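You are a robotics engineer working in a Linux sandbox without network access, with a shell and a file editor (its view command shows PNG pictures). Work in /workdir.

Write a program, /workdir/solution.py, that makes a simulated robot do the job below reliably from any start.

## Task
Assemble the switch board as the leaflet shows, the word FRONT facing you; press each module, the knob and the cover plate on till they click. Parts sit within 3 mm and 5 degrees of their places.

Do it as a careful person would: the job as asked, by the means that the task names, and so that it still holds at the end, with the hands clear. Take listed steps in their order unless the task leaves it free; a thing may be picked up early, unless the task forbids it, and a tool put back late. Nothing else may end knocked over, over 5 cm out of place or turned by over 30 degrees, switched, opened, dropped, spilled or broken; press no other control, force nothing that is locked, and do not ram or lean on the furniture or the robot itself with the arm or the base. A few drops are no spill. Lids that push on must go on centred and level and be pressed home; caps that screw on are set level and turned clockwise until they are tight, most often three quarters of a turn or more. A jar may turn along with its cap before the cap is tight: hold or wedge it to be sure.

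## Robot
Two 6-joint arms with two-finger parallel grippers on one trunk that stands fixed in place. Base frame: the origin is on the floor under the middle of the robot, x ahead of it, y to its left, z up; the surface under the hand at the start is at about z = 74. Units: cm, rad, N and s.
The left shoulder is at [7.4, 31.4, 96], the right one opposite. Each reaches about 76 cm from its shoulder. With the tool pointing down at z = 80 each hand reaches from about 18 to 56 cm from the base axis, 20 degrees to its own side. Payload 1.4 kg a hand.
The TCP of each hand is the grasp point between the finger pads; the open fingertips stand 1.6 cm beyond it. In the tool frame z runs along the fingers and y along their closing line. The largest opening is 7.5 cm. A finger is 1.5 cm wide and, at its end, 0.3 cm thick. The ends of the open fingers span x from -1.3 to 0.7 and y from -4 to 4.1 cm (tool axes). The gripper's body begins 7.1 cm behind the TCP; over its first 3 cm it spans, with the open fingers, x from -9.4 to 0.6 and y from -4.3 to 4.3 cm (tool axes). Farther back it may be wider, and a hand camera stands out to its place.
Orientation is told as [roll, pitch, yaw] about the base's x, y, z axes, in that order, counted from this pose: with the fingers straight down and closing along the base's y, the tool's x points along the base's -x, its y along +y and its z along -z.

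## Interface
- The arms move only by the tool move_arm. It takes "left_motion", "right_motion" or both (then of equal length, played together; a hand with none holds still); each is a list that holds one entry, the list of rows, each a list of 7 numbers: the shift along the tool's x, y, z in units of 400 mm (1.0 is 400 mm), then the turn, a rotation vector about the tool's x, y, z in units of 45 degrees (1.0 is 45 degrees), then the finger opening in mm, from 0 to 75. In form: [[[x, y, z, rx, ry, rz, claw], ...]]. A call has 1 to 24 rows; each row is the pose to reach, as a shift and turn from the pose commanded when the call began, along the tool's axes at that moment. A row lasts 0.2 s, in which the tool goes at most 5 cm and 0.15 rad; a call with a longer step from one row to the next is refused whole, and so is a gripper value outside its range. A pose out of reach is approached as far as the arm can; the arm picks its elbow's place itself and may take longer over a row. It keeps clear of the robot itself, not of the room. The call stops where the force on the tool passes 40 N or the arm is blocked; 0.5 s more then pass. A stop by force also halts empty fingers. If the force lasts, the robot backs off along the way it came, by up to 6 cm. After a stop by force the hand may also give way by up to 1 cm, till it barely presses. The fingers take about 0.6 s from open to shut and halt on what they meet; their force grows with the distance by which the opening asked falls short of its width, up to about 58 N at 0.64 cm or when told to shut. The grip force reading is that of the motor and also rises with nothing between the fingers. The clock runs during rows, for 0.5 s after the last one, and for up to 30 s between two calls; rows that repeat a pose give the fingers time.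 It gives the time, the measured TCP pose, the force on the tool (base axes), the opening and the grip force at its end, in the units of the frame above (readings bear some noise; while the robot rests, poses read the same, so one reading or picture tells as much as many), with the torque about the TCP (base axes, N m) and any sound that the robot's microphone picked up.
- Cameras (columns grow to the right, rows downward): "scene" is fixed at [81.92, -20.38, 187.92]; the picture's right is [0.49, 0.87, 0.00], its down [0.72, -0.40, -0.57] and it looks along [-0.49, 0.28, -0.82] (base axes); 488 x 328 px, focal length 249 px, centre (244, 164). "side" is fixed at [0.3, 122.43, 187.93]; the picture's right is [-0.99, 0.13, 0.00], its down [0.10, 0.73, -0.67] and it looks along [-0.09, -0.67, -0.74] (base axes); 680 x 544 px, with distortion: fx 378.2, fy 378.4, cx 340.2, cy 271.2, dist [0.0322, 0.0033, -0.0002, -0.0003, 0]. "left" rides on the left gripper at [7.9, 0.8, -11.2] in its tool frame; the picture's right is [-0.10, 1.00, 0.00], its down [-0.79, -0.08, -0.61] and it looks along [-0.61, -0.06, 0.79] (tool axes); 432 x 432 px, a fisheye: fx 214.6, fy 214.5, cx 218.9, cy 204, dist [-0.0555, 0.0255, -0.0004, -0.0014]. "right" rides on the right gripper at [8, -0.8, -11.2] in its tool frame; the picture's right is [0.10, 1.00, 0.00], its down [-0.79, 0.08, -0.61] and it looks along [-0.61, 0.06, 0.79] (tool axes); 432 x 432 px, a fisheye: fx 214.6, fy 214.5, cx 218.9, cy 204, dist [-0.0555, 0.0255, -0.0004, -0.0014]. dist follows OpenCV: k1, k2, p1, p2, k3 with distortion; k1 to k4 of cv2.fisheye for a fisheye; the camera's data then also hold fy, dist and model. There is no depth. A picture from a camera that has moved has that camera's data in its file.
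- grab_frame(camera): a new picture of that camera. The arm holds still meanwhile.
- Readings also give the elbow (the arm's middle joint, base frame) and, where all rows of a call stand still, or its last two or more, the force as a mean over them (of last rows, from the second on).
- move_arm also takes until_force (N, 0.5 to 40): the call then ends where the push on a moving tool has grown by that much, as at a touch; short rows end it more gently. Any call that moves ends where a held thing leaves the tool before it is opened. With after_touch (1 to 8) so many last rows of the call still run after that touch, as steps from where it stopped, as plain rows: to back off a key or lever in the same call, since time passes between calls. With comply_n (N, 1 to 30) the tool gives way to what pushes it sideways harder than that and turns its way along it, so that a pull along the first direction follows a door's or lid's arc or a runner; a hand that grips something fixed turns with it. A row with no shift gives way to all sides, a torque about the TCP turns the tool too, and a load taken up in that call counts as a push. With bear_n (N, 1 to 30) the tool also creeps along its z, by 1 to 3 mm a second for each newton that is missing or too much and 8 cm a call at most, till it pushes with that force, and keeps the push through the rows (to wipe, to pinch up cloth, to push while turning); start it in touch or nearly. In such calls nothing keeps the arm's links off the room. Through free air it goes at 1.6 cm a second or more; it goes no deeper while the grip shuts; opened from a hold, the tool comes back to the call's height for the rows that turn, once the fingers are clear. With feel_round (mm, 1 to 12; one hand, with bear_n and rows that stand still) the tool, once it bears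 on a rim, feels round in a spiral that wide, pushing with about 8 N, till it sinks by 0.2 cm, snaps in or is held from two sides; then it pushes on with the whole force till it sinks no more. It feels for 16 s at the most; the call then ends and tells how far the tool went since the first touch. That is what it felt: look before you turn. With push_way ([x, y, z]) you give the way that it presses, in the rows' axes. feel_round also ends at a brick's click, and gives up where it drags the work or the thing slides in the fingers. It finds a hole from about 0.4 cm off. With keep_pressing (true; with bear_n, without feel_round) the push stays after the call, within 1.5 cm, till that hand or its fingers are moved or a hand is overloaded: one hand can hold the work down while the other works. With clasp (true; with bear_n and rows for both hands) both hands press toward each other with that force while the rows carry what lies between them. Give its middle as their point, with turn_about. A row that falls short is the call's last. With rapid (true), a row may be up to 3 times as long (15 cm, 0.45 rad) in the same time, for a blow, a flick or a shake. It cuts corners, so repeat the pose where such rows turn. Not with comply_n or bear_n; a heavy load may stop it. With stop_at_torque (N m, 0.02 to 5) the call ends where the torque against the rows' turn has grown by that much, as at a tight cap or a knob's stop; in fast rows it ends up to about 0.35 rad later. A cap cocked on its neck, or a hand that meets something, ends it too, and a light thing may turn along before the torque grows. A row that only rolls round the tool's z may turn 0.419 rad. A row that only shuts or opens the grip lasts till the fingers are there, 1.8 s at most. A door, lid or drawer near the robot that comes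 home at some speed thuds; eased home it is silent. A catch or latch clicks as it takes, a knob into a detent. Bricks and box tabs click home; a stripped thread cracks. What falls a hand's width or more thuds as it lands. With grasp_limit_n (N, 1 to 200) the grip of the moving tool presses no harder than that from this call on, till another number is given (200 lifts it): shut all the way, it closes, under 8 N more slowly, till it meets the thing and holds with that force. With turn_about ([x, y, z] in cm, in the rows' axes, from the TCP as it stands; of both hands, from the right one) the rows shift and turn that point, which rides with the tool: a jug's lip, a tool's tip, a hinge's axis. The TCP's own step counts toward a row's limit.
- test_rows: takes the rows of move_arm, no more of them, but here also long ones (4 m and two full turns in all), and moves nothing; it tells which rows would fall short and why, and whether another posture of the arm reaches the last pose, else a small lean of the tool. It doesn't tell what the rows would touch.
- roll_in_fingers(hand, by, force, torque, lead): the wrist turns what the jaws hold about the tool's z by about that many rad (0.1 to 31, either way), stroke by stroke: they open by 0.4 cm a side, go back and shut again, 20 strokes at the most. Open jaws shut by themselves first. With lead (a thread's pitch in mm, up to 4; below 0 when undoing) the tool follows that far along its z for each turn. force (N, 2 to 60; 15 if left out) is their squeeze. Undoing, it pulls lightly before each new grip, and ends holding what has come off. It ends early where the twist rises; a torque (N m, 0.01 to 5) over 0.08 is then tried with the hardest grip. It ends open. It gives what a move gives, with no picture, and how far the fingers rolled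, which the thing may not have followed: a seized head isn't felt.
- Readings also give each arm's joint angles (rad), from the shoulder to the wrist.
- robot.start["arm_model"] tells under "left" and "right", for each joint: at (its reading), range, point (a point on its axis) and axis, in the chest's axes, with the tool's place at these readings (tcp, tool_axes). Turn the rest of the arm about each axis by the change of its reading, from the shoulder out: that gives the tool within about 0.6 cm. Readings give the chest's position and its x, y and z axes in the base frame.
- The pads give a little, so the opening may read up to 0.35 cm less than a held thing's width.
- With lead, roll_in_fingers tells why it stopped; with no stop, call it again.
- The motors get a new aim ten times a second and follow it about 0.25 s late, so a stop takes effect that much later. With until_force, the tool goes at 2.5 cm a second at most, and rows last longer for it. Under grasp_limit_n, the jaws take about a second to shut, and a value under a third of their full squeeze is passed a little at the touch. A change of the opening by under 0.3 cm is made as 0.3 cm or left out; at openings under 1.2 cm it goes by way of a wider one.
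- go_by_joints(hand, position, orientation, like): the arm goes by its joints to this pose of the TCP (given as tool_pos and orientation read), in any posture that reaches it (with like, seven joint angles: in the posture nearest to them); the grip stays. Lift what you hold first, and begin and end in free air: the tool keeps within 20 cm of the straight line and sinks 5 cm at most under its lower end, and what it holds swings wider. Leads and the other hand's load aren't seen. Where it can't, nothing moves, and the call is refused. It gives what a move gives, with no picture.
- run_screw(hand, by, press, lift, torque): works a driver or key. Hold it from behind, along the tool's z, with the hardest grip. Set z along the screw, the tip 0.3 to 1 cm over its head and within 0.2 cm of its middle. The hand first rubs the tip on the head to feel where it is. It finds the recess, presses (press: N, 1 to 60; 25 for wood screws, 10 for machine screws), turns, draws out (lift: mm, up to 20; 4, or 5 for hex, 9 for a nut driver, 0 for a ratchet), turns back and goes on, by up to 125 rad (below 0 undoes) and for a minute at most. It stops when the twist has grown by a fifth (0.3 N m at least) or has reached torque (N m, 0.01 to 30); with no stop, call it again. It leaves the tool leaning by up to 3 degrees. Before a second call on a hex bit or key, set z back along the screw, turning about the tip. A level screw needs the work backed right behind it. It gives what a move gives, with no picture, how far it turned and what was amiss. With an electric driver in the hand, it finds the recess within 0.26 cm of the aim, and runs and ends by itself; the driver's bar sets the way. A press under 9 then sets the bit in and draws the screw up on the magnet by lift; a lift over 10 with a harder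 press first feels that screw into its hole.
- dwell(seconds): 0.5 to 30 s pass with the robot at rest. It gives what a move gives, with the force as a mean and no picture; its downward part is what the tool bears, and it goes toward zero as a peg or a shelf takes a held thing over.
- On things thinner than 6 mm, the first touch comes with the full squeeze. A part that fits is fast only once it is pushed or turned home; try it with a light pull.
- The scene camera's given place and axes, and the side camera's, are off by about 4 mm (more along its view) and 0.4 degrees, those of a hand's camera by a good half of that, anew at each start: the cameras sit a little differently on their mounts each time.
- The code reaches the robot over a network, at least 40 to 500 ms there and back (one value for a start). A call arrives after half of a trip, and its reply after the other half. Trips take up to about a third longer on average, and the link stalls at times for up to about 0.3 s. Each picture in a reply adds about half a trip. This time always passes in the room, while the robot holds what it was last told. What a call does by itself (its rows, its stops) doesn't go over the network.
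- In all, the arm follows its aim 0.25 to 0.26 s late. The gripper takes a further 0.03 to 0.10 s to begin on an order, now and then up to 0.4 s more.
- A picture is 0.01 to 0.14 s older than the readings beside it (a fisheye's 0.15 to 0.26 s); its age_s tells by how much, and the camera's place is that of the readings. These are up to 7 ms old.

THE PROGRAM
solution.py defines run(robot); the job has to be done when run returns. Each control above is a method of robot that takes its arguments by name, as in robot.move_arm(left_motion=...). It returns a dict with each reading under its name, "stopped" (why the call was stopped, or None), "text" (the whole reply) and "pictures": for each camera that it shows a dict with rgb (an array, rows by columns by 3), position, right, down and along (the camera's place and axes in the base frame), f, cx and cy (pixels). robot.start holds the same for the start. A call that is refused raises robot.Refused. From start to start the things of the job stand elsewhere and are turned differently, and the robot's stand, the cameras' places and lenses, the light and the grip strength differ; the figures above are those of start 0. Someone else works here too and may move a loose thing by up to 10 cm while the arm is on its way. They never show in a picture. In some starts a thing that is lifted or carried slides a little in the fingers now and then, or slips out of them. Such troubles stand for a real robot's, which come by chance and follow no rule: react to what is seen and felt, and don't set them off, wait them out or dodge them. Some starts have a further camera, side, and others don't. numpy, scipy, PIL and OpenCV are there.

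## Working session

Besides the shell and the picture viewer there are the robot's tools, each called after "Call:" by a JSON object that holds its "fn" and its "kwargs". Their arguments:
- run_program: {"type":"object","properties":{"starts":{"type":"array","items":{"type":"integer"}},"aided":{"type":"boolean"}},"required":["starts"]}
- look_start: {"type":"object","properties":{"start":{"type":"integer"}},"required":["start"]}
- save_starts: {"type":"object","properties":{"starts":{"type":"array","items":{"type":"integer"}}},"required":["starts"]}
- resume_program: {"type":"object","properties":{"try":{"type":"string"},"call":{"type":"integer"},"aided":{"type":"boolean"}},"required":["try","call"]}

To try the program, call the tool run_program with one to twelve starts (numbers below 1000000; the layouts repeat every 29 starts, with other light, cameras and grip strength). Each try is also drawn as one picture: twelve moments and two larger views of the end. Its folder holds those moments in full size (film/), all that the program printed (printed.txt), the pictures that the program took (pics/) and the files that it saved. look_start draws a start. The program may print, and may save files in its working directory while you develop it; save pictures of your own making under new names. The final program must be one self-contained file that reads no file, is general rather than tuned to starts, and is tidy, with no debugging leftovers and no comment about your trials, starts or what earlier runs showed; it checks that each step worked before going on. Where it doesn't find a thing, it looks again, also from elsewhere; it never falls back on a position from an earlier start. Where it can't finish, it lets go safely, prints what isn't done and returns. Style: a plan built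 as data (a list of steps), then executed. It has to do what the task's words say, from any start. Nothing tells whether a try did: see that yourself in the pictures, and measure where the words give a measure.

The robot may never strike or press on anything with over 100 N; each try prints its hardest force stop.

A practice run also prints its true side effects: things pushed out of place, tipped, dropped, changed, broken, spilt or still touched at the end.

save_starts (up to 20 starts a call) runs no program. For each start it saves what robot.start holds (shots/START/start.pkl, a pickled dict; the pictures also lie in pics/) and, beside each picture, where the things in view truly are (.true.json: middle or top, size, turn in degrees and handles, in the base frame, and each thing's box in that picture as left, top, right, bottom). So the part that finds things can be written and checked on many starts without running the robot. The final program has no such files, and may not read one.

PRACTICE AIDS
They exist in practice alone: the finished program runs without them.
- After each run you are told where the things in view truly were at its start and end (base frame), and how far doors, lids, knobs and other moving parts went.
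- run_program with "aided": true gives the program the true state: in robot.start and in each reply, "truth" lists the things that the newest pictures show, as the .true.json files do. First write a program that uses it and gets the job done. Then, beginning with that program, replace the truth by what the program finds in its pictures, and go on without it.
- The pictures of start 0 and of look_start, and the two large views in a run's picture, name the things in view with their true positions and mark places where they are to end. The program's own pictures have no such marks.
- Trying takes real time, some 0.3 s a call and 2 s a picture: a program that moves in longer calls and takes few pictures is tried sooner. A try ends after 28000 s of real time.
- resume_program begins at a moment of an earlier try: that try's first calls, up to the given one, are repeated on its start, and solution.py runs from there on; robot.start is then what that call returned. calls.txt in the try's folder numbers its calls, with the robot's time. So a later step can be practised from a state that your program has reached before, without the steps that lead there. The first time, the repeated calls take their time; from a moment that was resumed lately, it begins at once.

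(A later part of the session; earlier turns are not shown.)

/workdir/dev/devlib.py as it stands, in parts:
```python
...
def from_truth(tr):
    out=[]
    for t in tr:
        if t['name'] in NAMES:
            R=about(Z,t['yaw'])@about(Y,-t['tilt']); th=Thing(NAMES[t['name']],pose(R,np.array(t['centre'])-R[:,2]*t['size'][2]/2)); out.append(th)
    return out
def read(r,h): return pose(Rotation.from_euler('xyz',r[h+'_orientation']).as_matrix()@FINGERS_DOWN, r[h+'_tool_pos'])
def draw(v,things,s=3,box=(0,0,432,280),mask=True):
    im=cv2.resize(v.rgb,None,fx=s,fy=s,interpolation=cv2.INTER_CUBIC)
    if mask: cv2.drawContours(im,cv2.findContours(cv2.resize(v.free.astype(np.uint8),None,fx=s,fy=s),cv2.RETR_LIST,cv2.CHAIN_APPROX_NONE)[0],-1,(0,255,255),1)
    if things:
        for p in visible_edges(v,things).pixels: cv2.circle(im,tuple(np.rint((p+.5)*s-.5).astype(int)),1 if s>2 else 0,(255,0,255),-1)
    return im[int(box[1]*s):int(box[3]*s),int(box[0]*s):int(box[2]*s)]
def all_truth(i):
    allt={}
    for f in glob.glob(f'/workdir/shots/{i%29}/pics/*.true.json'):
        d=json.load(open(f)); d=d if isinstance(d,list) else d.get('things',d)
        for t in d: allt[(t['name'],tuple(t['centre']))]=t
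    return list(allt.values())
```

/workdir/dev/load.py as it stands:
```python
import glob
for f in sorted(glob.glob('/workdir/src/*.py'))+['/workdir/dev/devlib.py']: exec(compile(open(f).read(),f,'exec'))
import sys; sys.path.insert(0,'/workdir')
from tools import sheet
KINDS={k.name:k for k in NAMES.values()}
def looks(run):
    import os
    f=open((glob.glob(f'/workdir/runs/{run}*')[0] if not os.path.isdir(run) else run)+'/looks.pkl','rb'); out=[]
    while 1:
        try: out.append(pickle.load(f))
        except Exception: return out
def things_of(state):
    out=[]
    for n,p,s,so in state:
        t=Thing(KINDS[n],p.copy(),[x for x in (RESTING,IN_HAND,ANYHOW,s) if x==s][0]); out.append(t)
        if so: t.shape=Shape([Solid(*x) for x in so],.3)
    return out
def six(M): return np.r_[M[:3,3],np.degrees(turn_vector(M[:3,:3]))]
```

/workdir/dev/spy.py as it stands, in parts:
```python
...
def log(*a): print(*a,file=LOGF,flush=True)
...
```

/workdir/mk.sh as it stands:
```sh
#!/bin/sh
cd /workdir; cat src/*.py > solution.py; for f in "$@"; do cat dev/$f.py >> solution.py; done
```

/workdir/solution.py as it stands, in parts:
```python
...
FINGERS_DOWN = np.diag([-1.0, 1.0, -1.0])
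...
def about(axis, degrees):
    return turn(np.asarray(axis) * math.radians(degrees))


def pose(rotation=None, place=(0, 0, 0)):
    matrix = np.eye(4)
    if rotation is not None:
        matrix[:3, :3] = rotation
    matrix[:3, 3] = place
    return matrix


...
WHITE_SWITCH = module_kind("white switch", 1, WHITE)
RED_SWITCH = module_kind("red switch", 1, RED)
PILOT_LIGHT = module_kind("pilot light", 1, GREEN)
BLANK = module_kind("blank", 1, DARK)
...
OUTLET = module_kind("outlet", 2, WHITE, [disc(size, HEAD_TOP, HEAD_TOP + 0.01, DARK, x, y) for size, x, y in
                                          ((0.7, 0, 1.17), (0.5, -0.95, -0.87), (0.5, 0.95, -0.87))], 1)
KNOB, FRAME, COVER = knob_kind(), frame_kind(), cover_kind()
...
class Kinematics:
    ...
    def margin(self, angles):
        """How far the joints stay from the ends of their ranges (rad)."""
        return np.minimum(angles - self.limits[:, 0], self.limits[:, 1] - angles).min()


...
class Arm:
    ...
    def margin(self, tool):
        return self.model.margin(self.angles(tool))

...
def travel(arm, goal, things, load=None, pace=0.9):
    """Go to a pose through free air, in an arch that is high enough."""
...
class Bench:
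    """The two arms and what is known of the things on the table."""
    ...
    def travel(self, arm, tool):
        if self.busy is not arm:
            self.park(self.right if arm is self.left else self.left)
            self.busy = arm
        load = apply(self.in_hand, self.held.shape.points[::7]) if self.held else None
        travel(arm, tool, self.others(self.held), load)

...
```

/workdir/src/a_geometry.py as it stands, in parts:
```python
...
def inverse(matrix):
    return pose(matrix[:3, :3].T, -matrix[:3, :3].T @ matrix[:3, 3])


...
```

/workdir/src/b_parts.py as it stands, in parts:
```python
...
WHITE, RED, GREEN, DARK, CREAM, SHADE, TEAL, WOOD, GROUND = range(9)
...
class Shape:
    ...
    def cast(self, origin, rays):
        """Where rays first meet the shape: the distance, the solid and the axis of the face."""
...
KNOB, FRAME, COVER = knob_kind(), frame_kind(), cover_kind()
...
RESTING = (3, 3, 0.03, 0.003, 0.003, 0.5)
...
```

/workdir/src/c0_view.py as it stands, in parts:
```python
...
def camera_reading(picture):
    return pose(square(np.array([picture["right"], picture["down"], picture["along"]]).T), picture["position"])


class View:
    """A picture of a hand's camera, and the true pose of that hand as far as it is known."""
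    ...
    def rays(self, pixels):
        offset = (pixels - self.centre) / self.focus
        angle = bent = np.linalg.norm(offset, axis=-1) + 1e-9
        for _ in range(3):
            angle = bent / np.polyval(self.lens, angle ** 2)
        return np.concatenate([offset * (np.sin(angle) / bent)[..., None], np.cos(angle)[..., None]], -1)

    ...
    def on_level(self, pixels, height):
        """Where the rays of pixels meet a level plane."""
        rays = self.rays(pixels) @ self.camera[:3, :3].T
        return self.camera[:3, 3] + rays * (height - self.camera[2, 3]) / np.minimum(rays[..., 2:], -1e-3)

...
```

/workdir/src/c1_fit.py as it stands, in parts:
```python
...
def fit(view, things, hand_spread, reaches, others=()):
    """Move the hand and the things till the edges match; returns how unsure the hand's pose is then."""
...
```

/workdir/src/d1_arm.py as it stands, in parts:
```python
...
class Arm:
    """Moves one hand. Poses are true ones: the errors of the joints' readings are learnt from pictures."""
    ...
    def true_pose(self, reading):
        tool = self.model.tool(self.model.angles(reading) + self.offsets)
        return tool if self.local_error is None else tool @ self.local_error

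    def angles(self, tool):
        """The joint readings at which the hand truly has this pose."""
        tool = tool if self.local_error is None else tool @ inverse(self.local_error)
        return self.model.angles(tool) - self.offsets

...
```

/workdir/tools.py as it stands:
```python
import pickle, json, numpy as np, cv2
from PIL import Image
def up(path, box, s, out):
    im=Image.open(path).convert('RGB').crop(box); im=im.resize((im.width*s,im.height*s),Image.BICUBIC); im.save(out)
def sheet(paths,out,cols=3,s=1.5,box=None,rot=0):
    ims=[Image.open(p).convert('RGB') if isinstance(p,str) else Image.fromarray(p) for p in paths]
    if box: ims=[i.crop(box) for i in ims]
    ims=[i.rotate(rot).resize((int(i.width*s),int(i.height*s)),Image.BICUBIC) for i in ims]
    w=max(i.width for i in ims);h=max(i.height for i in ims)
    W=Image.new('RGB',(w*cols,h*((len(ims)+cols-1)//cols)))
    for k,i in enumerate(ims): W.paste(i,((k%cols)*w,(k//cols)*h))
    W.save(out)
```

View /workdir/v/a.png

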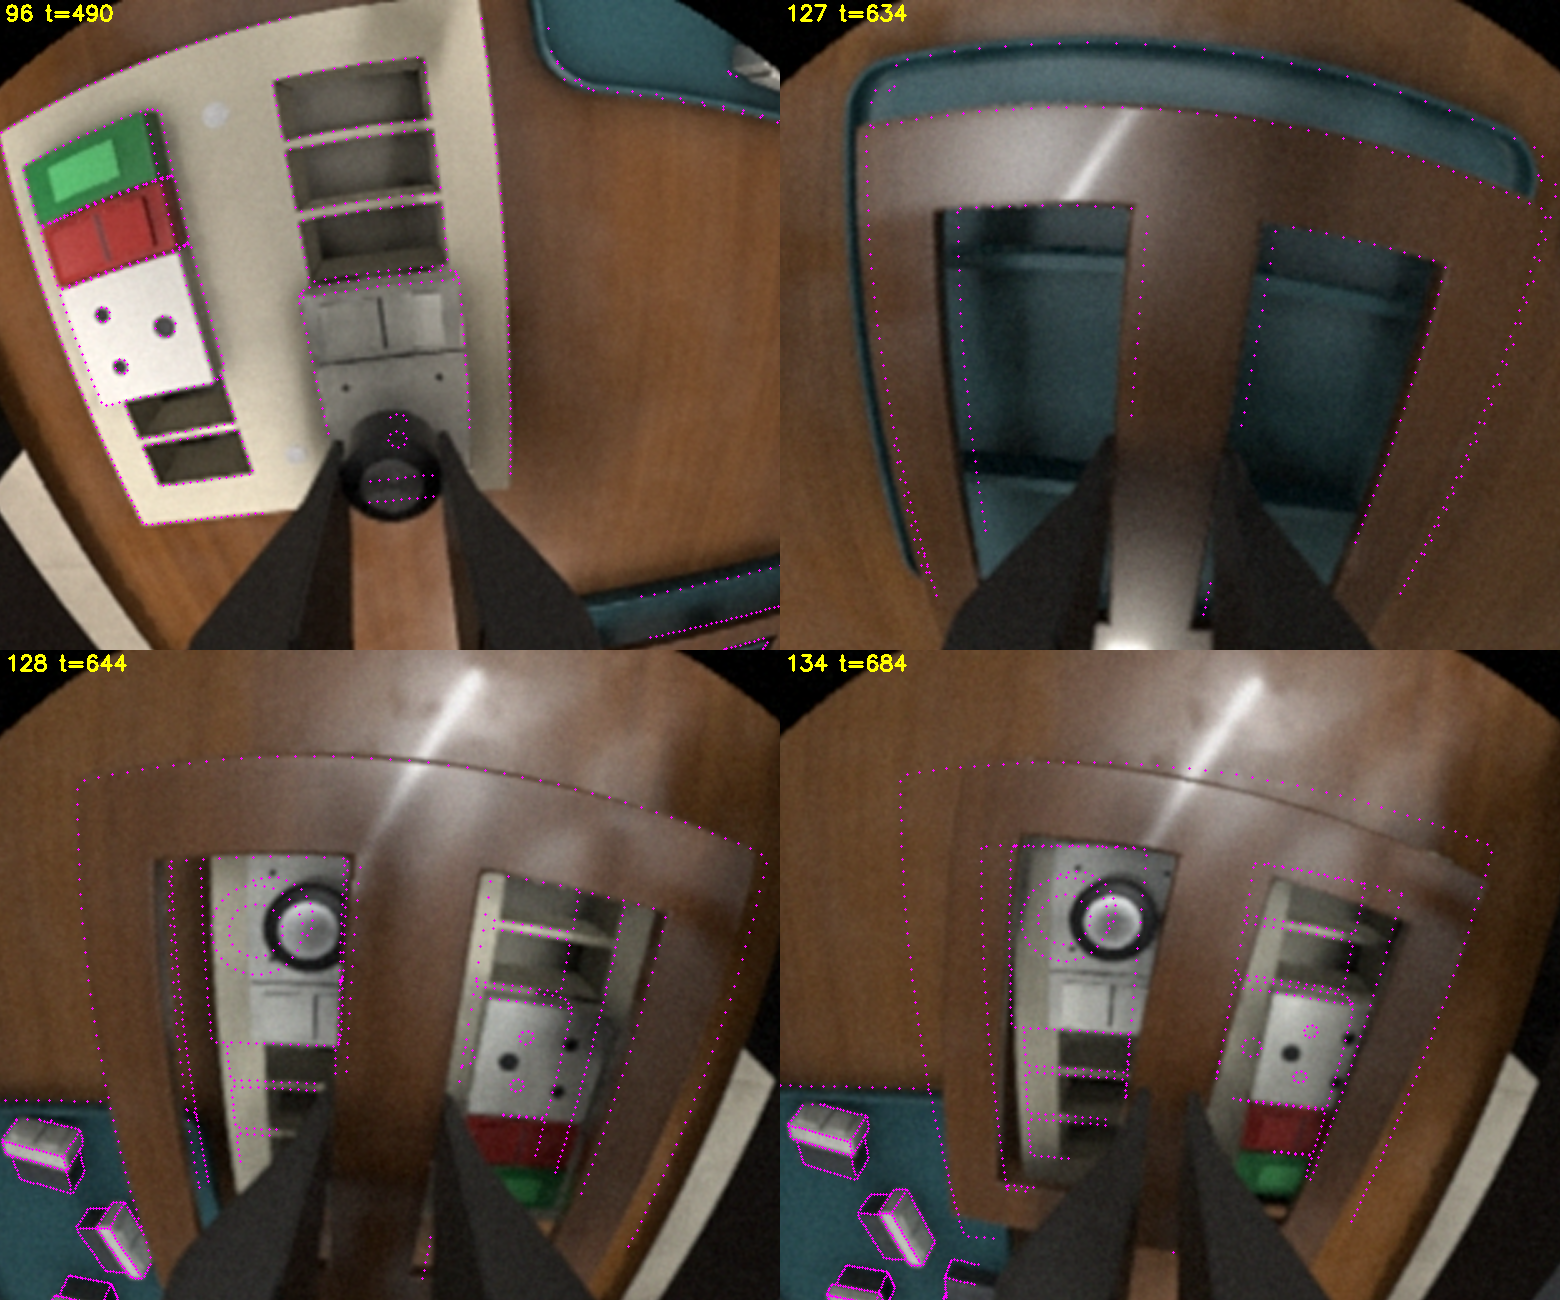

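```bash
cd /workdir && cat > dev/col0.py <<'EOF'
exec(open('dev/load.py').read())
class R: pass
D=[]; ims=[]
for st in range(29):
    r=R(); r.start=pickle.load(open(f'shots/{st}/start.pkl','rb'))
    for side in ('left','right'):
        A=Arm(r,side); pic=r.start['pictures'][side]; v=View(pic,A.mount,A.reading,7.5)
        th=from_truth(all_truth(st)); 
        for t in th: t.slack=(.05,.05,.03,.003,.003,.01)
        fit(v,th,np.diag([.5,.5,.5,.06,.06,.06])**2,(24,20,16,12,8,5,3))
        px=np.stack(np.meshgrid(np.arange(432.),np.arange(270.)),-1); d,w,p,f=[c.reshape(270,432) for c in v.cast(th,v.rays(px.reshape(-1,2)))]
        g=v.on_level(px,74); ok=(v.free[:270]>0)&((w>=0)|((g[...,0]>27)&(g[...,0]<66)&(abs(g[...,1])<50)))
        names=np.array([t.kind.name for t in th]+['table'])[w]
        key=(p*4+f+1).astype(np.uint8); ok&=cv2.erode(key,np.ones((3,3)))==cv2.dilate(key,np.ones((3,3)))
        D.append(dict(st=st,side=side,rgb=v.image[:270][ok],paint=p[ok],name=names[ok],all=v.image[v.free>0]))
        if side=='left' and st%2==0: ims.append(draw(v,th,1,(0,90,432,270),False))
pickle.dump(D,open('v/col0.pkl','wb')); sheet(ims,'v/a.png',3,1.2)
def F(c): L=np.log(c+4); return np.c_[L[:,0]-L[:,1],L[:,2]-L[:,1],L.mean(1)]
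M={}
for d in D:
    w=np.median(F(d['rgb'][d['paint']==GROUND]),0); M.setdefault('wood',[]).append(w)
    a=F(d['all']); a=np.median(a[(a[:,0]>.15)&(a[:,1]<-.1)],0); M.setdefault('auto',[]).append(a-w)
    for k,n in enumerate('WHITE RED GREEN DARK CREAM SHADE TEAL COVER'.split()):
        m=d['paint']==k
        if m.sum()>25: M.setdefault(n,[]).append(np.median(F(d['rgb'][m]),0))and 0; M.setdefault(n+'-rel',[]).append(np.median(F(d['rgb'][m]),0)-w)
for k,x in M.items(): print(k,len(x),np.median(x,0),1.48*np.median(abs(x-np.median(x,0)),0),np.percentile(x,3,0),np.percentile(x,97,0))
EOF
python3 dev/col0.py
```

```text
wood 58 [ 0.33 -0.35  4.48] [0.04 0.03 0.17] [ 0.27 -0.42  4.2 ] [ 0.39 -0.29  4.72]
auto 58 [-0.01  0.01  0.02] [0.01 0.03 0.07] [-0.03 -0.04 -0.09] [0.01 0.04 0.09]
WHITE 45 [-0.02 -0.03  5.24] [0.03 0.03 0.3 ] [-0.36 -0.08  4.08] [0.04 0.05 5.53]
WHITE-rel 45 [-0.34  0.33  0.83] [0.02 0.03 0.14] [-0.66  0.28 -0.36] [-0.31  0.39  0.96]
DARK 58 [-0.08  0.03  3.95] [0.05 0.04 0.42] [-0.34 -0.03  3.19] [0.01 0.09 4.57]
DARK-rel 58 [-0.4   0.39 -0.61] [0.05 0.03 0.48] [-0.66  0.34 -1.21] [-0.34  0.43  0.02]
CREAM 58 [ 0.02 -0.12  5.26] [0.02 0.02 0.19] [-0.02 -0.17  4.96] [ 0.07 -0.07  5.47]
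CREAM-rel 58 [-0.3   0.23  0.78] [0.01 0.02 0.07] [-0.32  0.2   0.57] [-0.28  0.28  0.86]
SHADE 58 [ 0.06 -0.18  4.34] [0.04 0.03 0.21] [ 0.   -0.24  4.04] [ 0.14 -0.13  4.63]
SHADE-rel 58 [-0.26  0.17 -0.17] [0.03 0.03 0.14] [-0.29  0.13 -0.32] [-0.22  0.22  0.06]
TEAL 56 [-0.44  0.06  4.12] [0.07 0.03 0.15] [-0.54 -0.02  3.89] [-0.13  0.12  4.4 ]
TEAL-rel 56 [-0.77  0.42 -0.31] [0.05 0.04 0.08] [-0.85  0.32 -0.57] [-0.46  0.46 -0.22]
COVER 57 [ 0.26 -0.28  4.37] [0.1  0.11 0.11] [ 0.14 -0.39  4.02] [ 0.37 -0.14  4.74]
COVER-rel 57 [-0.06  0.06 -0.13] [0.1  0.08 0.12] [-0.15  0.   -0.26] [0.02 0.18 0.11]
GREEN 30 [-0.81 -0.51  4.42] [0.1  0.04 0.41] [-0.98 -0.57  3.93] [-0.47 -0.33  4.87]
GREEN-rel 30 [-1.15 -0.15  0.07] [0.08 0.02 0.22] [-1.27 -0.19 -0.64] [-0.81  0.03  0.28]
RED 12 [ 1.13 -0.13  4.12] [0.12 0.05 0.39] [ 0.96 -0.35  3.43] [ 1.37 -0.07  4.46]
RED-rel 12 [ 0.8   0.24 -0.19] [0.12 0.03 0.24] [ 0.66  0.06 -0.87] [ 1.02  0.28 -0.02]
```

View /workdir/v/a.png

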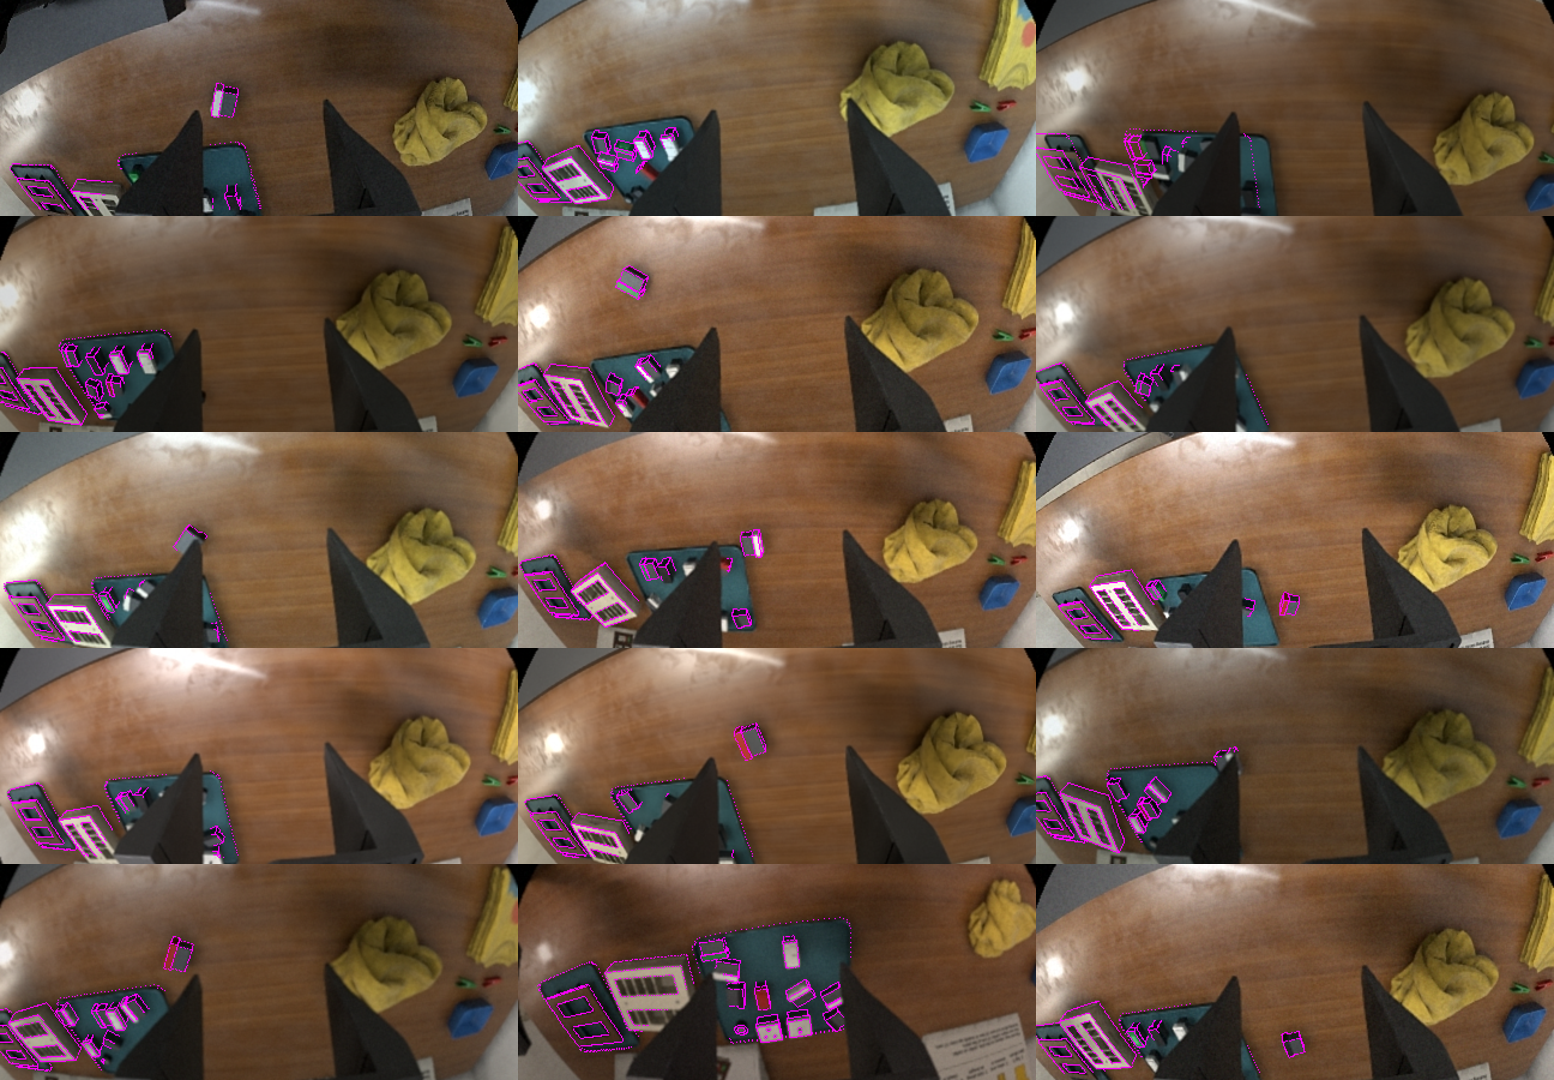

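```bash
cd /workdir && cat > dev/e10.py <<'EOF'
def lookout(x,y,yaw,tilt,z=101):
    r=about(Z,yaw)@about(Y,-tilt)@FINGERS_DOWN
    return pose(r,np.array([x,y,z])-r@(7.9,0,-11.2))
LOOKS=dict(left=[(34,22,0,22),(34,6,-35,20),(24,8,-45,0),(24,32,0,0),(36,42,-15,20)],right=[(35,-28,0,20),(28,-10,40,15)])
def run(robot):
    B=Bench(robot); D=[]; th=from_truth(robot.start['truth']); B.things=th; rng=np.random.default_rng(int(robot.start['left_tool_pos'][0]*100))
    def snap(A,tag):
        r=robot.grab_frame(camera=A.side); D.append(dict(side=A.side,tag=tag,pic=r['pictures'][A.side],truth=r['truth'],mount=A.mount,gap=A.gap))
    for A in (B.left,B.right):
        for l in LOOKS[A.side]: B.travel(A,lookout(*l)); snap(A,'lookout')
        if A is B.left:
            for t in [t for t in th if t.kind in(BLANK,KNOB,OUTLET,RED_SWITCH,PILOT_LIGHT)]+[t for t in th if t.kind is WHITE_SWITCH][:2]:
                for k in range(40):
                    T=pose(about(Z,rng.uniform(-130,60))@about(Y,-rng.uniform(-25,30))@FINGERS_DOWN,t.middle+(0,0,6.8))
                    if A.margin(T)>.15: B.travel(A,T); snap(A,'hover '+t.kind.name); break
    pickle.dump(dict(start={k:v for k,v in robot.start.items()},views=D),open('data.pkl','wb'))
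EOF
./mk.sh devlib e10; python3 - <<'EOF'
exec(open('solution.py').read())
class R: pass
for st in (0,5,9):
    r=R(); r.start=pickle.load(open(f'shots/{st}/start.pkl','rb'))
    print([round(Arm(r,s).margin(lookout(*l)),2) for s in LOOKS for l in LOOKS[s]])
EOF
```

```text
[np.float64(0.72), np.float64(0.52), np.float64(0.39), np.float64(0.54), np.float64(0.62), np.float64(0.69), np.float64(0.6)]
[np.float64(0.72), np.float64(0.52), np.float64(0.39), np.float64(0.54), np.float64(0.62), np.float64(0.69), np.float64(0.6)]
[np.float64(0.72), np.float64(0.52), np.float64(0.39), np.float64(0.54), np.float64(0.62), np.float64(0.69), np.float64(0.6)]
```

Call:
{"fn": "run_program", "kwargs": {"starts": [33,36,37,38,41,43,51,57], "aided": true}}

```text
start 33: the program ran to its end; ended at 70 s after 35 calls; force stops 0; side effects: none; picture: runs/015_start33/film.png
truly, at the start (base frame, cm): switch board frame middle [56.9, -0.3, 76.0], turned 174.0 degrees; white switch module middle [45.4, 22.7, 75.5], turned 69.0 degrees; white switch module middle [53.9, 29.7, 75.5], turned 55.0 degrees; black blank module middle [53.9, 14.4, 75.4], turned -57.0 degrees; white switch module middle [48.3, 14.7, 75.5], turned 177.0 degrees; fan regulator module middle [60.6, 33.0, 76.5], turned -92.0 degrees; green pilot light module middle [42.6, 14.7, 75.4], turned 86.0 degrees; red switch module middle [52.0, 22.3, 76.1], turned -92.0 degrees; three-pin outlet module middle [60.3, 24.5, 76.0], turned -92.0 degrees; white switch module middle [42.2, 29.3, 75.5], turned -172.0 degrees; black blank module middle [52.4, 34.3, 76.0], turned -92.0 degrees; round fan knob middle [60.1, 16.0, 75.2], turned -92.0 degrees; brown cover plate middle [52.8, -24.2,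 76.6], turned -90.0 degrees; cover tray middle [52.8, -24.2, 75.1], turned -90.0 degrees; yellow t-shirt middle [40.4, 76.7, 76.8], its own corners (two of the hem, then the upper outer ends) [[38.1, 71.6, 74.1], [32.6, 81.8, 74.2], [32.2, 81.1, 74.2], [45.1, 74.3, 74.1]], the middle of its top edge [46.2, 81.5, 74.5], 19% lying open; module tray middle [52.1, 25.3, 74.7], turned -92.0 degrees
truly, at the end (base frame, cm): switch board frame middle [56.9, -0.3, 76.0], turned 174.0 degrees; white switch module middle [45.4, 22.7, 75.5], turned 69.0 degrees; white switch module middle [53.9, 29.7, 75.5], turned 55.0 degrees; black blank module middle [53.9, 14.4, 75.4], turned -57.0 degrees; white switch module middle [48.3, 14.7, 75.5], turned 177.0 degrees; fan regulator module middle [60.6, 33.0, 76.5], turned -92.0 degrees; green pilot light module middle [42.6, 14.7, 75.4], turned 86.0 degrees; red switch module middle [52.0, 22.3, 76.1], turned -92.0 degrees; three-pin outlet module middle [60.3, 24.5, 76.0], turned -92.0 degrees; white switch module middle [42.2, 29.3, 75.5], turned -172.0 degrees; black blank module middle [52.4, 34.3, 76.0], turned -92.0 degrees; round fan knob middle [60.1, 16.0, 75.2], turned -92.0 degrees; brown cover plate middle [52.8, -24.2, 76.6], turned -90.0 degrees; cover tray middle [52.8, -24.2, 75.1], turned -90.0 degrees; module tray middle [52.1, 25.3, 74.7], turned -92.0 degrees; yellow t-shirt middle [40.4, 76.7, 76.8], its own corners (two of the hem, then the upper outer ends) [[38.1, 71.6, 74.1], [32.6, 81.8, 74.2], [32.2, 81.1, 74.2], [45.1, 74.3, 74.1]], the middle of its top edge [46.2, 81.5, 74.5], 19% lying open

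start 36: the program ran to its end; ended at 64 s after 31 calls; force stops 0; side effects: none; picture: runs/015_start36/film.png
truly, at the start (base frame, cm): switch board frame middle [57.1, -8.9, 76.0], turned -84.0 degrees; white switch module middle [49.2, 21.0, 75.5], turned -131.0 degrees; white switch module middle [36.0, 34.0, 75.1], turned 151.0 degrees; black blank module middle [46.5, 13.5, 75.4], turned 67.0 degrees; white switch module middle [54.8, 6.1, 75.5], turned -58.0 degrees; fan regulator module middle [58.9, 27.3, 76.5], turned 84.0 degrees; green pilot light module middle [45.7, 6.1, 75.4], turned 81.0 degrees; red switch module middle [52.8, 13.8, 76.1], turned -90.0 degrees; three-pin outlet module middle [60.2, 18.2, 76.0], turned 109.0 degrees; white switch module middle [42.8, 22.4, 75.5], turned 3.0 degrees; black blank module middle [43.6, 26.5, 75.4], turned 87.0 degrees; round fan knob middle [61.8, 7.2, 75.2], turned 110.0 degrees; brown cover plate middle [52.7, -33.0, 76.6], turned -93.0 degrees; yellow t-shirt middle [40.4, 66.7, 76.8], its own corners (two of the hem, then the upper outer ends) [[38.1, 61.6, 74.1], [32.6, 71.8, 74.2], [32.2, 71.1, 74.2], [45.1, 64.3, 74.1]], the middle of its top edge [46.2, 71.5, 74.5], 19% lying open; cover tray middle [52.7, -33.0, 75.1], turned -93.0 degrees
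truly, at the end (base frame, cm): switch board frame middle [57.1, -8.9, 76.0], turned -84.0 degrees; white switch module middle [49.2, 21.0, 75.5], turned -131.0 degrees; white switch module middle [36.0, 34.0, 75.1], turned 151.0 degrees; black blank module middle [46.5, 13.5, 75.4], turned 67.0 degrees; white switch module middle [54.8, 6.1, 75.5], turned -58.0 degrees; fan regulator module middle [58.9, 27.3, 76.5], turned 84.0 degrees; green pilot light module middle [45.7, 6.1, 75.4], turned 81.0 degrees; red switch module middle [52.8, 13.8, 76.1], turned -90.0 degrees; three-pin outlet module middle [60.2, 18.2, 76.0], turned 109.0 degrees; white switch module middle [42.8, 22.4, 75.5], turned 3.0 degrees; black blank module middle [43.6, 26.5, 75.4], turned 87.0 degrees; round fan knob middle [61.8, 7.2, 75.2], turned 110.0 degrees; brown cover plate middle [52.7, -33.0, 76.6], turned -93.0 degrees; yellow t-shirt middle [40.4, 66.7, 76.8], its own corners (two of the hem, then the upper outer ends) [[38.1, 61.6, 74.1], [32.6, 71.8, 74.2], [32.2, 71.1, 74.2], [45.1, 64.3, 74.1]], the middle of its top edge [46.2, 71.5, 74.5], 19% lying open; module tray middle [52.8, 16.8, 74.7], turned -90.0 degrees; cover tray middle [52.7, -33.0, 75.1], turned -93.0 degrees

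start 37: the program ran to its end; ended at 96 s after 35 calls; force stops 0; side effects: none; picture: runs/015_start37/film.png
truly, at the start (base frame, cm): switch board frame middle [49.7, -8.4, 76.0], turned -11.0 degrees; white switch module middle [50.1, 19.6, 75.5], turned 111.0 degrees; white switch module middle [44.6, 25.8, 76.1], turned -90.0 degrees; black blank module middle [47.1, 7.4, 75.4], turned 48.0 degrees; white switch module middle [52.8, 7.8, 76.1], turned -90.0 degrees; fan regulator module middle [60.3, 23.5, 76.5], turned 111.0 degrees; green pilot light module middle [26.9, 23.7, 75.0], turned 137.0 degrees; red switch module middle [51.2, 12.0, 75.5], turned -79.0 degrees; three-pin outlet module middle [61.0, 16.3, 76.0], turned -90.0 degrees; white switch module middle [43.6, 19.6, 75.5], turned 106.0 degrees; black blank module middle [52.8, 25.8, 76.0], turned -90.0 degrees; round fan knob middle [61.4, 10.1, 75.2], turned 67.0 degrees; brown cover plate middle [51.9, -33.7, 76.6], turned -85.0 degrees; yellow t-shirt middle [40.4, 66.7, 76.8], its own corners (two of the hem, then the upper outer ends) [[38.1, 61.6, 74.1], [32.6, 71.8, 74.2], [32.2, 71.1, 74.2], [45.1, 64.3, 74.1]], the middle of its top edge [46.2, 71.5, 74.5], 19% lying open; cover tray middle [51.9, -33.7, 75.1], turned -85.0 degrees; module tray middle [52.8, 16.8, 74.7], turned -90.0 degrees
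truly, at the end (base frame, cm): switch board frame middle [49.7, -8.4, 76.0], turned -11.0 degrees; white switch module middle [50.1, 19.6, 75.5], turned 111.0 degrees; white switch module middle [44.6, 25.8, 76.1], turned -90.0 degrees; black blank module middle [47.1, 7.4, 75.4], turned 48.0 degrees; white switch module middle [52.8, 7.8, 76.1], turned -90.0 degrees; fan regulator module middle [60.3, 23.5, 76.5], turned 111.0 degrees; green pilot light module middle [26.9, 23.7, 75.0], turned 137.0 degrees; red switch module middle [51.2, 12.0, 75.5], turned -79.0 degrees; three-pin outlet module middle [61.0, 16.3, 76.0], turned -90.0 degrees; white switch module middle [43.6, 19.6, 75.5], turned 106.0 degrees; black blank module middle [52.8, 25.8, 76.0], turned -90.0 degrees; round fan knob middle [61.4, 10.1, 75.2], turned 67.0 degrees; brown cover plate middle [51.9, -33.7, 76.6], turned -85.0 degrees; module tray middle [52.8, 16.8, 74.7], turned -90.0 degrees; yellow t-shirt middle [40.4, 66.7, 76.8], its own corners (two of the hem, then the upper outer ends) [[38.1, 61.6, 74.1], [32.6, 71.8, 74.2], [32.2, 71.1, 74.2], [45.1, 64.3, 74.1]], the middle of its top edge [46.2, 71.5, 74.5], 19% lying open; cover tray middle [51.9, -33.7, 75.1], turned -85.0 degrees

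start 38: the program ran to its end; ended at 64 s after 30 calls; force stops 0; side effects: none; picture: runs/015_start38/film.png
truly, at the start (base frame, cm): switch board frame middle [55.2, 1.0, 76.0], turned -86.0 degrees; white switch module middle [57.2, 28.5, 76.1], turned -89.0 degrees; white switch module middle [48.8, 34.3, 76.1], turned -89.0 degrees; black blank module middle [47.1, 22.7, 75.4], turned 172.0 degrees; white switch module middle [58.7, 17.8, 75.5], turned -105.0 degrees; fan regulator module middle [65.1, 36.1, 76.5], turned -159.0 degrees; green pilot light module middle [50.5, 15.0, 75.4], turned 79.0 degrees; red switch module middle [57.3, 22.5, 76.1], turned -89.0 degrees; three-pin outlet module middle [65.4, 25.2, 76.0], turned -89.0 degrees; white switch module middle [48.6, 28.9, 75.5], turned -60.0 degrees; black blank module middle [57.0, 34.5, 76.0], turned -89.0 degrees; round fan knob middle [65.6, 16.7, 75.2], turned -89.0 degrees; brown cover plate middle [57.5, -24.2, 76.6], turned -92.0 degrees; yellow t-shirt middle [45.4, 76.7, 76.8], its own corners (two of the hem, then the upper outer ends) [[43.1, 71.6, 74.1], [37.6, 81.8, 74.2], [37.2, 81.1, 74.2], [50.1, 74.3, 74.1]], the middle of its top edge [51.2, 81.5, 74.5], 19% lying open; cover tray middle [57.5, -24.2, 75.1], turned -92.0 degrees
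truly, at the end (base frame, cm): switch board frame middle [55.2, 1.0, 76.0], turned -86.0 degrees; white switch module middle [57.2, 28.5, 76.1], turned -89.0 degrees; white switch module middle [48.8, 34.3, 76.1], turned -89.0 degrees; black blank module middle [47.1, 22.7, 75.4], turned 172.0 degrees; white switch module middle [58.7, 17.8, 75.5], turned -105.0 degrees; fan regulator module middle [65.1, 36.1, 76.5], turned -159.0 degrees; green pilot light module middle [50.5, 15.0, 75.4], turned 79.0 degrees; red switch module middle [57.3, 22.5, 76.1], turned -89.0 degrees; three-pin outlet module middle [65.4, 25.2, 76.0], turned -89.0 degrees; white switch module middle [48.6, 28.9, 75.5], turned -60.0 degrees; black blank module middle [57.0, 34.5, 76.0], turned -89.0 degrees; round fan knob middle [65.6, 16.7, 75.2], turned -89.0 degrees; brown cover plate middle [57.5, -24.2, 76.6], turned -92.0 degrees; cover tray middle [57.5, -24.2, 75.1], turned -92.0 degrees; module tray middle [57.2, 25.5, 74.7], turned -89.0 degrees; yellow t-shirt middle [45.4, 76.7, 76.8], its own corners (two of the hem, then the upper outer ends) [[43.1, 71.6, 74.1], [37.6, 81.8, 74.2], [37.2, 81.1, 74.2], [50.1, 74.3, 74.1]], the middle of its top edge [51.2, 81.5, 74.5], 19% lying open

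start 41: the program ran to its end; ended at 66 s after 31 calls; force stops 0; side effects: none; picture: runs/015_start41/film.png
truly, at the start (base frame, cm): switch board frame middle [52.6, -2.8, 76.0], turned -90.0 degrees; white switch module middle [52.8, 24.8, 76.1], turned -90.0 degrees; white switch module middle [42.7, 30.9, 75.5], turned -6.0 degrees; black blank module middle [34.2, 34.6, 75.0], turned -136.0 degrees; white switch module middle [45.9, 18.2, 75.5], turned 56.0 degrees; fan regulator module middle [61.6, 30.9, 76.5], turned -157.0 degrees; green pilot light module middle [44.6, 12.8, 76.0], turned -90.0 degrees; red switch module middle [54.1, 17.5, 75.5], turned -38.0 degrees; three-pin outlet module middle [62.3, 23.6, 76.0], turned 101.0 degrees; white switch module middle [43.1, 24.0, 75.5], turned 127.0 degrees; black blank module middle [54.9, 33.0, 75.4], turned 80.0 degrees; round fan knob middle [62.5, 15.2, 75.2], turned 24.0 degrees; brown cover plate middle [52.2, -27.7, 76.6], turned -90.0 degrees; yellow t-shirt middle [40.4, 71.7, 76.8], its own corners (two of the hem, then the upper outer ends) [[38.1, 66.6, 74.1], [32.6, 76.8, 74.2], [32.2, 76.1, 74.2], [45.1, 69.3, 74.1]], the middle of its top edge [46.2, 76.5, 74.5], 19% lying open; cover tray middle [52.2, -27.7, 75.1], turned -90.0 degrees; module tray middle [52.8, 21.8, 74.7], turned -90.0 degrees
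truly, at the end (base frame, cm): switch board frame middle [52.6, -2.8, 76.0], turned -90.0 degrees; white switch module middle [52.8, 24.8, 76.1], turned -90.0 degrees; white switch module middle [42.7, 30.9, 75.5], turned -6.0 degrees; black blank module middle [34.2, 34.6, 75.0], turned -136.0 degrees; white switch module middle [45.9, 18.2, 75.5], turned 56.0 degrees; fan regulator module middle [61.6, 30.9, 76.5], turned -157.0 degrees; green pilot light module middle [44.6, 12.8, 76.0], turned -90.0 degrees; red switch module middle [54.1, 17.5, 75.5], turned -38.0 degrees; three-pin outlet module middle [62.3, 23.6, 76.0], turned 101.0 degrees; white switch module middle [43.1, 24.0, 75.5], turned 127.0 degrees; black blank module middle [54.9, 33.0, 75.4], turned 80.0 degrees; round fan knob middle [62.5, 15.2, 75.2], turned 24.0 degrees; brown cover plate middle [52.2, -27.7, 76.6], turned -90.0 degrees; cover tray middle [52.2, -27.7, 75.1], turned -90.0 degrees; module tray middle [52.8, 21.8, 74.7], turned -90.0 degrees; yellow t-shirt middle [40.4, 71.7, 76.8], its own corners (two of the hem, then the upper outer ends) [[38.1, 66.6, 74.1], [32.6, 76.8, 74.2], [32.2, 76.1, 74.2], [45.1, 69.3, 74.1]], the middle of its top edge [46.2, 76.5, 74.5], 19% lying open

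start 43: the program ran to its end; ended at 77 s after 33 calls; force stops 0; side effects: none; picture: runs/015_start43/film.png
truly, at the start (base frame, cm): switch board frame middle [53.1, -0.3, 76.0], turned -69.0 degrees; white switch module middle [50.8, 29.3, 75.5], turned 45.0 degrees; white switch module middle [39.9, 42.4, 75.1], turned -87.0 degrees; black blank module middle [44.6, 23.8, 76.0], turned -90.0 degrees; white switch module middle [54.9, 16.0, 75.5], turned -65.0 degrees; fan regulator module middle [59.8, 31.8, 76.5], turned 170.0 degrees; green pilot light module middle [44.5, 19.3, 75.4], turned 90.0 degrees; red switch module middle [44.4, 35.3, 75.5], turned -19.0 degrees; three-pin outlet module middle [62.1, 24.1, 76.0], turned -155.0 degrees; white switch module middle [44.6, 29.8, 76.1], turned -90.0 degrees; black blank module middle [59.9, 37.4, 75.4], turned 96.0 degrees; round fan knob middle [61.5, 15.1, 75.2], turned -25.0 degrees; brown cover plate middle [51.8, -27.1, 76.6], turned -88.0 degrees; yellow t-shirt middle [40.4, 76.7, 76.8], its own corners (two of the hem, then the upper outer ends) [[38.1, 71.6, 74.1], [32.6, 81.8, 74.2], [32.2, 81.1, 74.2], [45.1, 74.3, 74.1]], the middle of its top edge [46.2, 81.5, 74.5], 19% lying open; cover tray middle [51.8, -27.1, 75.1], turned -88.0 degrees; module tray middle [52.8, 26.8, 74.7], turned -90.0 degrees
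truly, at the end (base frame, cm): switch board frame middle [53.1, -0.3, 76.0], turned -69.0 degrees; white switch module middle [50.8, 29.3, 75.5], turned 45.0 degrees; white switch module middle [39.9, 42.4, 75.1], turned -87.0 degrees; black blank module middle [44.6, 23.8, 76.0], turned -90.0 degrees; white switch module middle [54.9, 16.0, 75.5], turned -65.0 degrees; fan regulator module middle [59.8, 31.8, 76.5], turned 170.0 degrees; green pilot light module middle [44.5, 19.3, 75.4], turned 90.0 degrees; red switch module middle [44.4, 35.3, 75.5], turned -19.0 degrees; three-pin outlet module middle [62.1, 24.1, 76.0], turned -155.0 degrees; white switch module middle [44.6, 29.8, 76.1], turned -90.0 degrees; black blank module middle [59.9, 37.4, 75.4], turned 96.0 degrees; round fan knob middle [61.5, 15.1, 75.2], turned -25.0 degrees; brown cover plate middle [51.8, -27.1, 76.6], turned -88.0 degrees; cover tray middle [51.8, -27.1, 75.1], turned -88.0 degrees; module tray middle [52.8, 26.8, 74.7], turned -90.0 degrees; yellow t-shirt middle [40.4, 76.7, 76.8], its own corners (two of the hem, then the upper outer ends) [[38.1, 71.6, 74.1], [32.6, 81.8, 74.2], [32.2, 81.1, 74.2], [45.1, 74.3, 74.1]], the middle of its top edge [46.2, 81.5, 74.5], 19% lying open

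start 51: the program ran to its end; ended at 61 s after 29 calls; force stops 0; side effects: none; picture: runs/015_start51/film.png
truly, at the start (base frame, cm): switch board frame middle [53.5, -10.2, 76.0], turned 164.0 degrees; white switch module middle [52.8, 19.8, 76.1], turned -90.0 degrees; white switch module middle [40.2, 32.4, 75.1], turned -84.0 degrees; black blank module middle [44.5, 5.7, 75.4], turned 93.0 degrees; white switch module middle [52.8, 7.8, 76.1], turned -90.0 degrees; fan regulator module middle [61.0, 24.8, 76.5], turned -90.0 degrees; green pilot light module middle [61.7, 11.4, 75.4], turned -89.0 degrees; red switch module middle [49.6, 12.1, 75.5], turned 96.0 degrees; three-pin outlet module middle [61.0, 16.3, 76.0], turned -90.0 degrees; white switch module middle [45.3, 16.3, 75.5], turned -60.0 degrees; black blank module middle [49.7, 27.8, 75.4], turned 77.0 degrees; round fan knob middle [61.0, 7.8, 75.2], turned -90.0 degrees; brown cover plate middle [53.3, -36.6, 76.6], turned -88.0 degrees; yellow t-shirt middle [40.4, 66.7, 76.8], its own corners (two of the hem, then the upper outer ends) [[38.1, 61.6, 74.1], [32.6, 71.8, 74.2], [32.2, 71.1, 74.2], [45.1, 64.3, 74.1]], the middle of its top edge [46.2, 71.5, 74.5], 19% lying open; cover tray middle [53.3, -36.6, 75.1], turned -88.0 degrees; module tray middle [52.8, 16.8, 74.7], turned -90.0 degrees
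truly, at the end (base frame, cm): switch board frame middle [53.5, -10.2, 76.0], turned 164.0 degrees; white switch module middle [52.8, 19.8, 76.1], turned -90.0 degrees; white switch module middle [40.2, 32.4, 75.1], turned -84.0 degrees; black blank module middle [44.5, 5.7, 75.4], turned 93.0 degrees; white switch module middle [52.8, 7.8, 76.1], turned -90.0 degrees; fan regulator module middle [61.0, 24.8, 76.5], turned -90.0 degrees; green pilot light module middle [61.7, 11.4, 75.4], turned -89.0 degrees; red switch module middle [49.6, 12.1, 75.5], turned 96.0 degrees; three-pin outlet module middle [61.0, 16.3, 76.0], turned -90.0 degrees; white switch module middle [45.3, 16.3, 75.5], turned -60.0 degrees; black blank module middle [49.7, 27.8, 75.4], turned 77.0 degrees; round fan knob middle [61.0, 7.8, 75.2], turned -90.0 degrees; brown cover plate middle [53.3, -36.6, 76.6], turned -88.0 degrees; module tray middle [52.8, 16.8, 74.7], turned -90.0 degrees; yellow t-shirt middle [40.4, 66.7, 76.8], its own corners (two of the hem, then the upper outer ends) [[38.1, 61.6, 74.1], [32.6, 71.8, 74.2], [32.2, 71.1, 74.2], [45.1, 64.3, 74.1]], the middle of its top edge [46.2, 71.5, 74.5], 19% lying open; cover tray middle [53.3, -36.6, 75.1], turned -88.0 degrees

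start 57: the program ran to its end; ended at 76 s after 36 calls; force stops 0; side effects: none; picture: runs/015_start57/film.png
truly, at the start (base frame, cm): switch board frame middle [45.1, -2.8, 76.0], turned -176.0 degrees; white switch module middle [54.7, 26.1, 75.5], turned -117.0 degrees; white switch module middle [44.6, 30.8, 76.1], turned -90.0 degrees; black blank module middle [44.6, 18.8, 76.0], turned -90.0 degrees; white switch module middle [52.8, 12.8, 76.1], turned -90.0 degrees; fan regulator module middle [61.0, 29.8, 76.5], turned -90.0 degrees; green pilot light module middle [44.6, 12.8, 76.0], turned -90.0 degrees; red switch module middle [52.8, 18.8, 76.1], turned -90.0 degrees; three-pin outlet module middle [60.6, 18.9, 76.0], turned -163.0 degrees; white switch module middle [44.6, 24.8, 76.1], turned -90.0 degrees; black blank module middle [51.7, 44.4, 75.0], turned 96.0 degrees; round fan knob middle [61.0, 12.8, 75.2], turned -90.0 degrees; brown cover plate middle [52.5, -26.2, 76.6], turned -91.0 degrees; yellow t-shirt middle [40.4, 71.7, 76.8], its own corners (two of the hem, then the upper outer ends) [[38.1, 66.6, 74.1], [32.6, 76.8, 74.2], [32.2, 76.1, 74.2], [45.1, 69.3, 74.1]], the middle of its top edge [46.2, 76.5, 74.5], 19% lying open; cover tray middle [52.5, -26.2, 75.1], turned -91.0 degrees
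truly, at the end (base frame, cm): switch board frame middle [45.1, -2.8, 76.0], turned -176.0 degrees; white switch module middle [54.7, 26.1, 75.5], turned -117.0 degrees; white switch module middle [44.6, 30.8, 76.1], turned -90.0 degrees; black blank module middle [44.6, 18.8, 76.0], turned -90.0 degrees; white switch module middle [52.8, 12.8, 76.1], turned -90.0 degrees; fan regulator module middle [61.0, 29.8, 76.5], turned -90.0 degrees; green pilot light module middle [44.6, 12.8, 76.0], turned -90.0 degrees; red switch module middle [52.8, 18.8, 76.1], turned -90.0 degrees; three-pin outlet module middle [60.6, 18.9, 76.0], turned -163.0 degrees; white switch module middle [44.6, 24.8, 76.1], turned -90.0 degrees; black blank module middle [51.7, 44.4, 75.0], turned 96.0 degrees; round fan knob middle [61.0, 12.8, 75.2], turned -90.0 degrees; brown cover plate middle [52.5, -26.2, 76.6], turned -91.0 degrees; cover tray middle [52.5, -26.2, 75.1], turned -91.0 degrees; module tray middle [52.8, 21.8, 74.7], turned -90.0 degrees; yellow t-shirt middle [40.4, 71.7, 76.8], its own corners (two of the hem, then the upper outer ends) [[38.1, 66.6, 74.1], [32.6, 76.8, 74.2], [32.2, 76.1, 74.2], [45.1, 69.3, 74.1]], the middle of its top edge [46.2, 76.5, 74.5], 19% lying open
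```

```bash
cd /workdir && cat > dev/label.py <<'EOF'
exec(open('dev/load.py').read())
import os
class R: pass
OUT=[]; ims=[]
for f in sorted(glob.glob('runs/015_*/data.pkl')):
    d=pickle.load(open(f,'rb')); r=R(); r.start=d['start']; st=int(f.split('start')[1].split('/')[0]); A={s:Arm(r,s) for s in('left','right')}
    T={}
    for t in sum([v['truth'] for v in d['views']],[]): T[(t['name'],tuple(t['centre']))]=t
    T=list(T.values())
    for rnd in range(2):
      offs={'left':[],'right':[]}
      for v in d['views']:
        a=A[v['side']]; rd=camera_reading(v['pic'])@inverse(a.mount); w=View(v['pic'],a.mount,a.true_pose(rd),v['gap']); th=from_truth(T)
        for t in th: t.slack=(.04,.04,.03,.003,.003,.008)
        fit(w,th,np.diag([.5,.5,.5,.06,.06,.06] if not rnd else [.3,.3,.3,.02,.02,.02])**2,(24,20,16,12,8,5,3) if not rnd else (10,8,6,4,3,2.5))
        offs[v['side']].append(a.model.angles(w.tool)-a.model.angles(rd))
        if rnd:
            OUT.append(dict(v,st=st,tool=w.tool,reading=rd,things=[(t.kind.name,t.pose,RESTING,None) for t in th],startpic=d['start']['pictures'][v['side']]))
            if st==43 and len(ims)<9: ims.append(draw(w,th,1.25,(0,0,432,270),False))
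      for s in offs: A[s].offsets=np.median(offs[s],0)*[0,0,0,1,1,1]
    print(st,np.degrees(np.median(offs['left'],0)),np.degrees(np.std(offs['left'],0)),np.degrees(np.median(offs['right'],0)))
pickle.dump(OUT,open('v/labelled.pkl','wb')); sheet(ims,'v/a.png',3,1)
EOF
python3 dev/label.py
```

```text
33 [-0.02 -0.19  0.42  8.12 -1.41  1.53] [0.37 0.85 1.55 1.28 0.5  0.52] [-0.   -1.61  1.98 -0.43  1.41  2.28]
36 [-0.27  0.46 -1.   -4.45 -1.58  1.21] [0.37 1.43 2.29 1.57 0.47 0.65] [-0.2  -0.81  1.05 -1.01 -1.34 -0.38]
37 [-0.05  0.31 -0.33  0.46  0.25 -2.45] [0.25 0.48 0.82 0.48 0.27 0.25] [-0.89  0.78 -0.44  1.23 -1.77 -2.45]
38 [-0.23 -0.84  1.12  3.92  0.7  -1.71] [0.53 1.23 1.9  1.53 0.61 0.6 ] [ 0.55 -1.37  1.31 -0.46  0.59  1.11]
41 [ 0.06 -0.69  1.32  3.86 -0.16 -1.23] [0.35 0.62 1.16 0.99 0.43 0.64] [-0.48  1.36 -1.88  2.71  0.58 -0.08]
43 [-0.84  0.34 -0.77  1.17 -0.36  1.81] [0.25 0.81 1.46 0.97 0.46 0.33] [-0.46  1.28 -1.98  2.83 -0.24  1.74]
51 [-0.42 -0.88  1.06  1.78 -0.41  2.9 ] [0.21 1.12 2.2  1.84 0.42 0.33] [-0.28 -1.49  1.77 -1.8  -1.06  1.85]
57 [ 0.89  0.58 -0.75 -0.65  1.77 -0.89] [0.41 0.66 1.26 0.91 0.55 0.28] [ 0.13 -2.03  2.19 -0.29  1.22  1.21]
```

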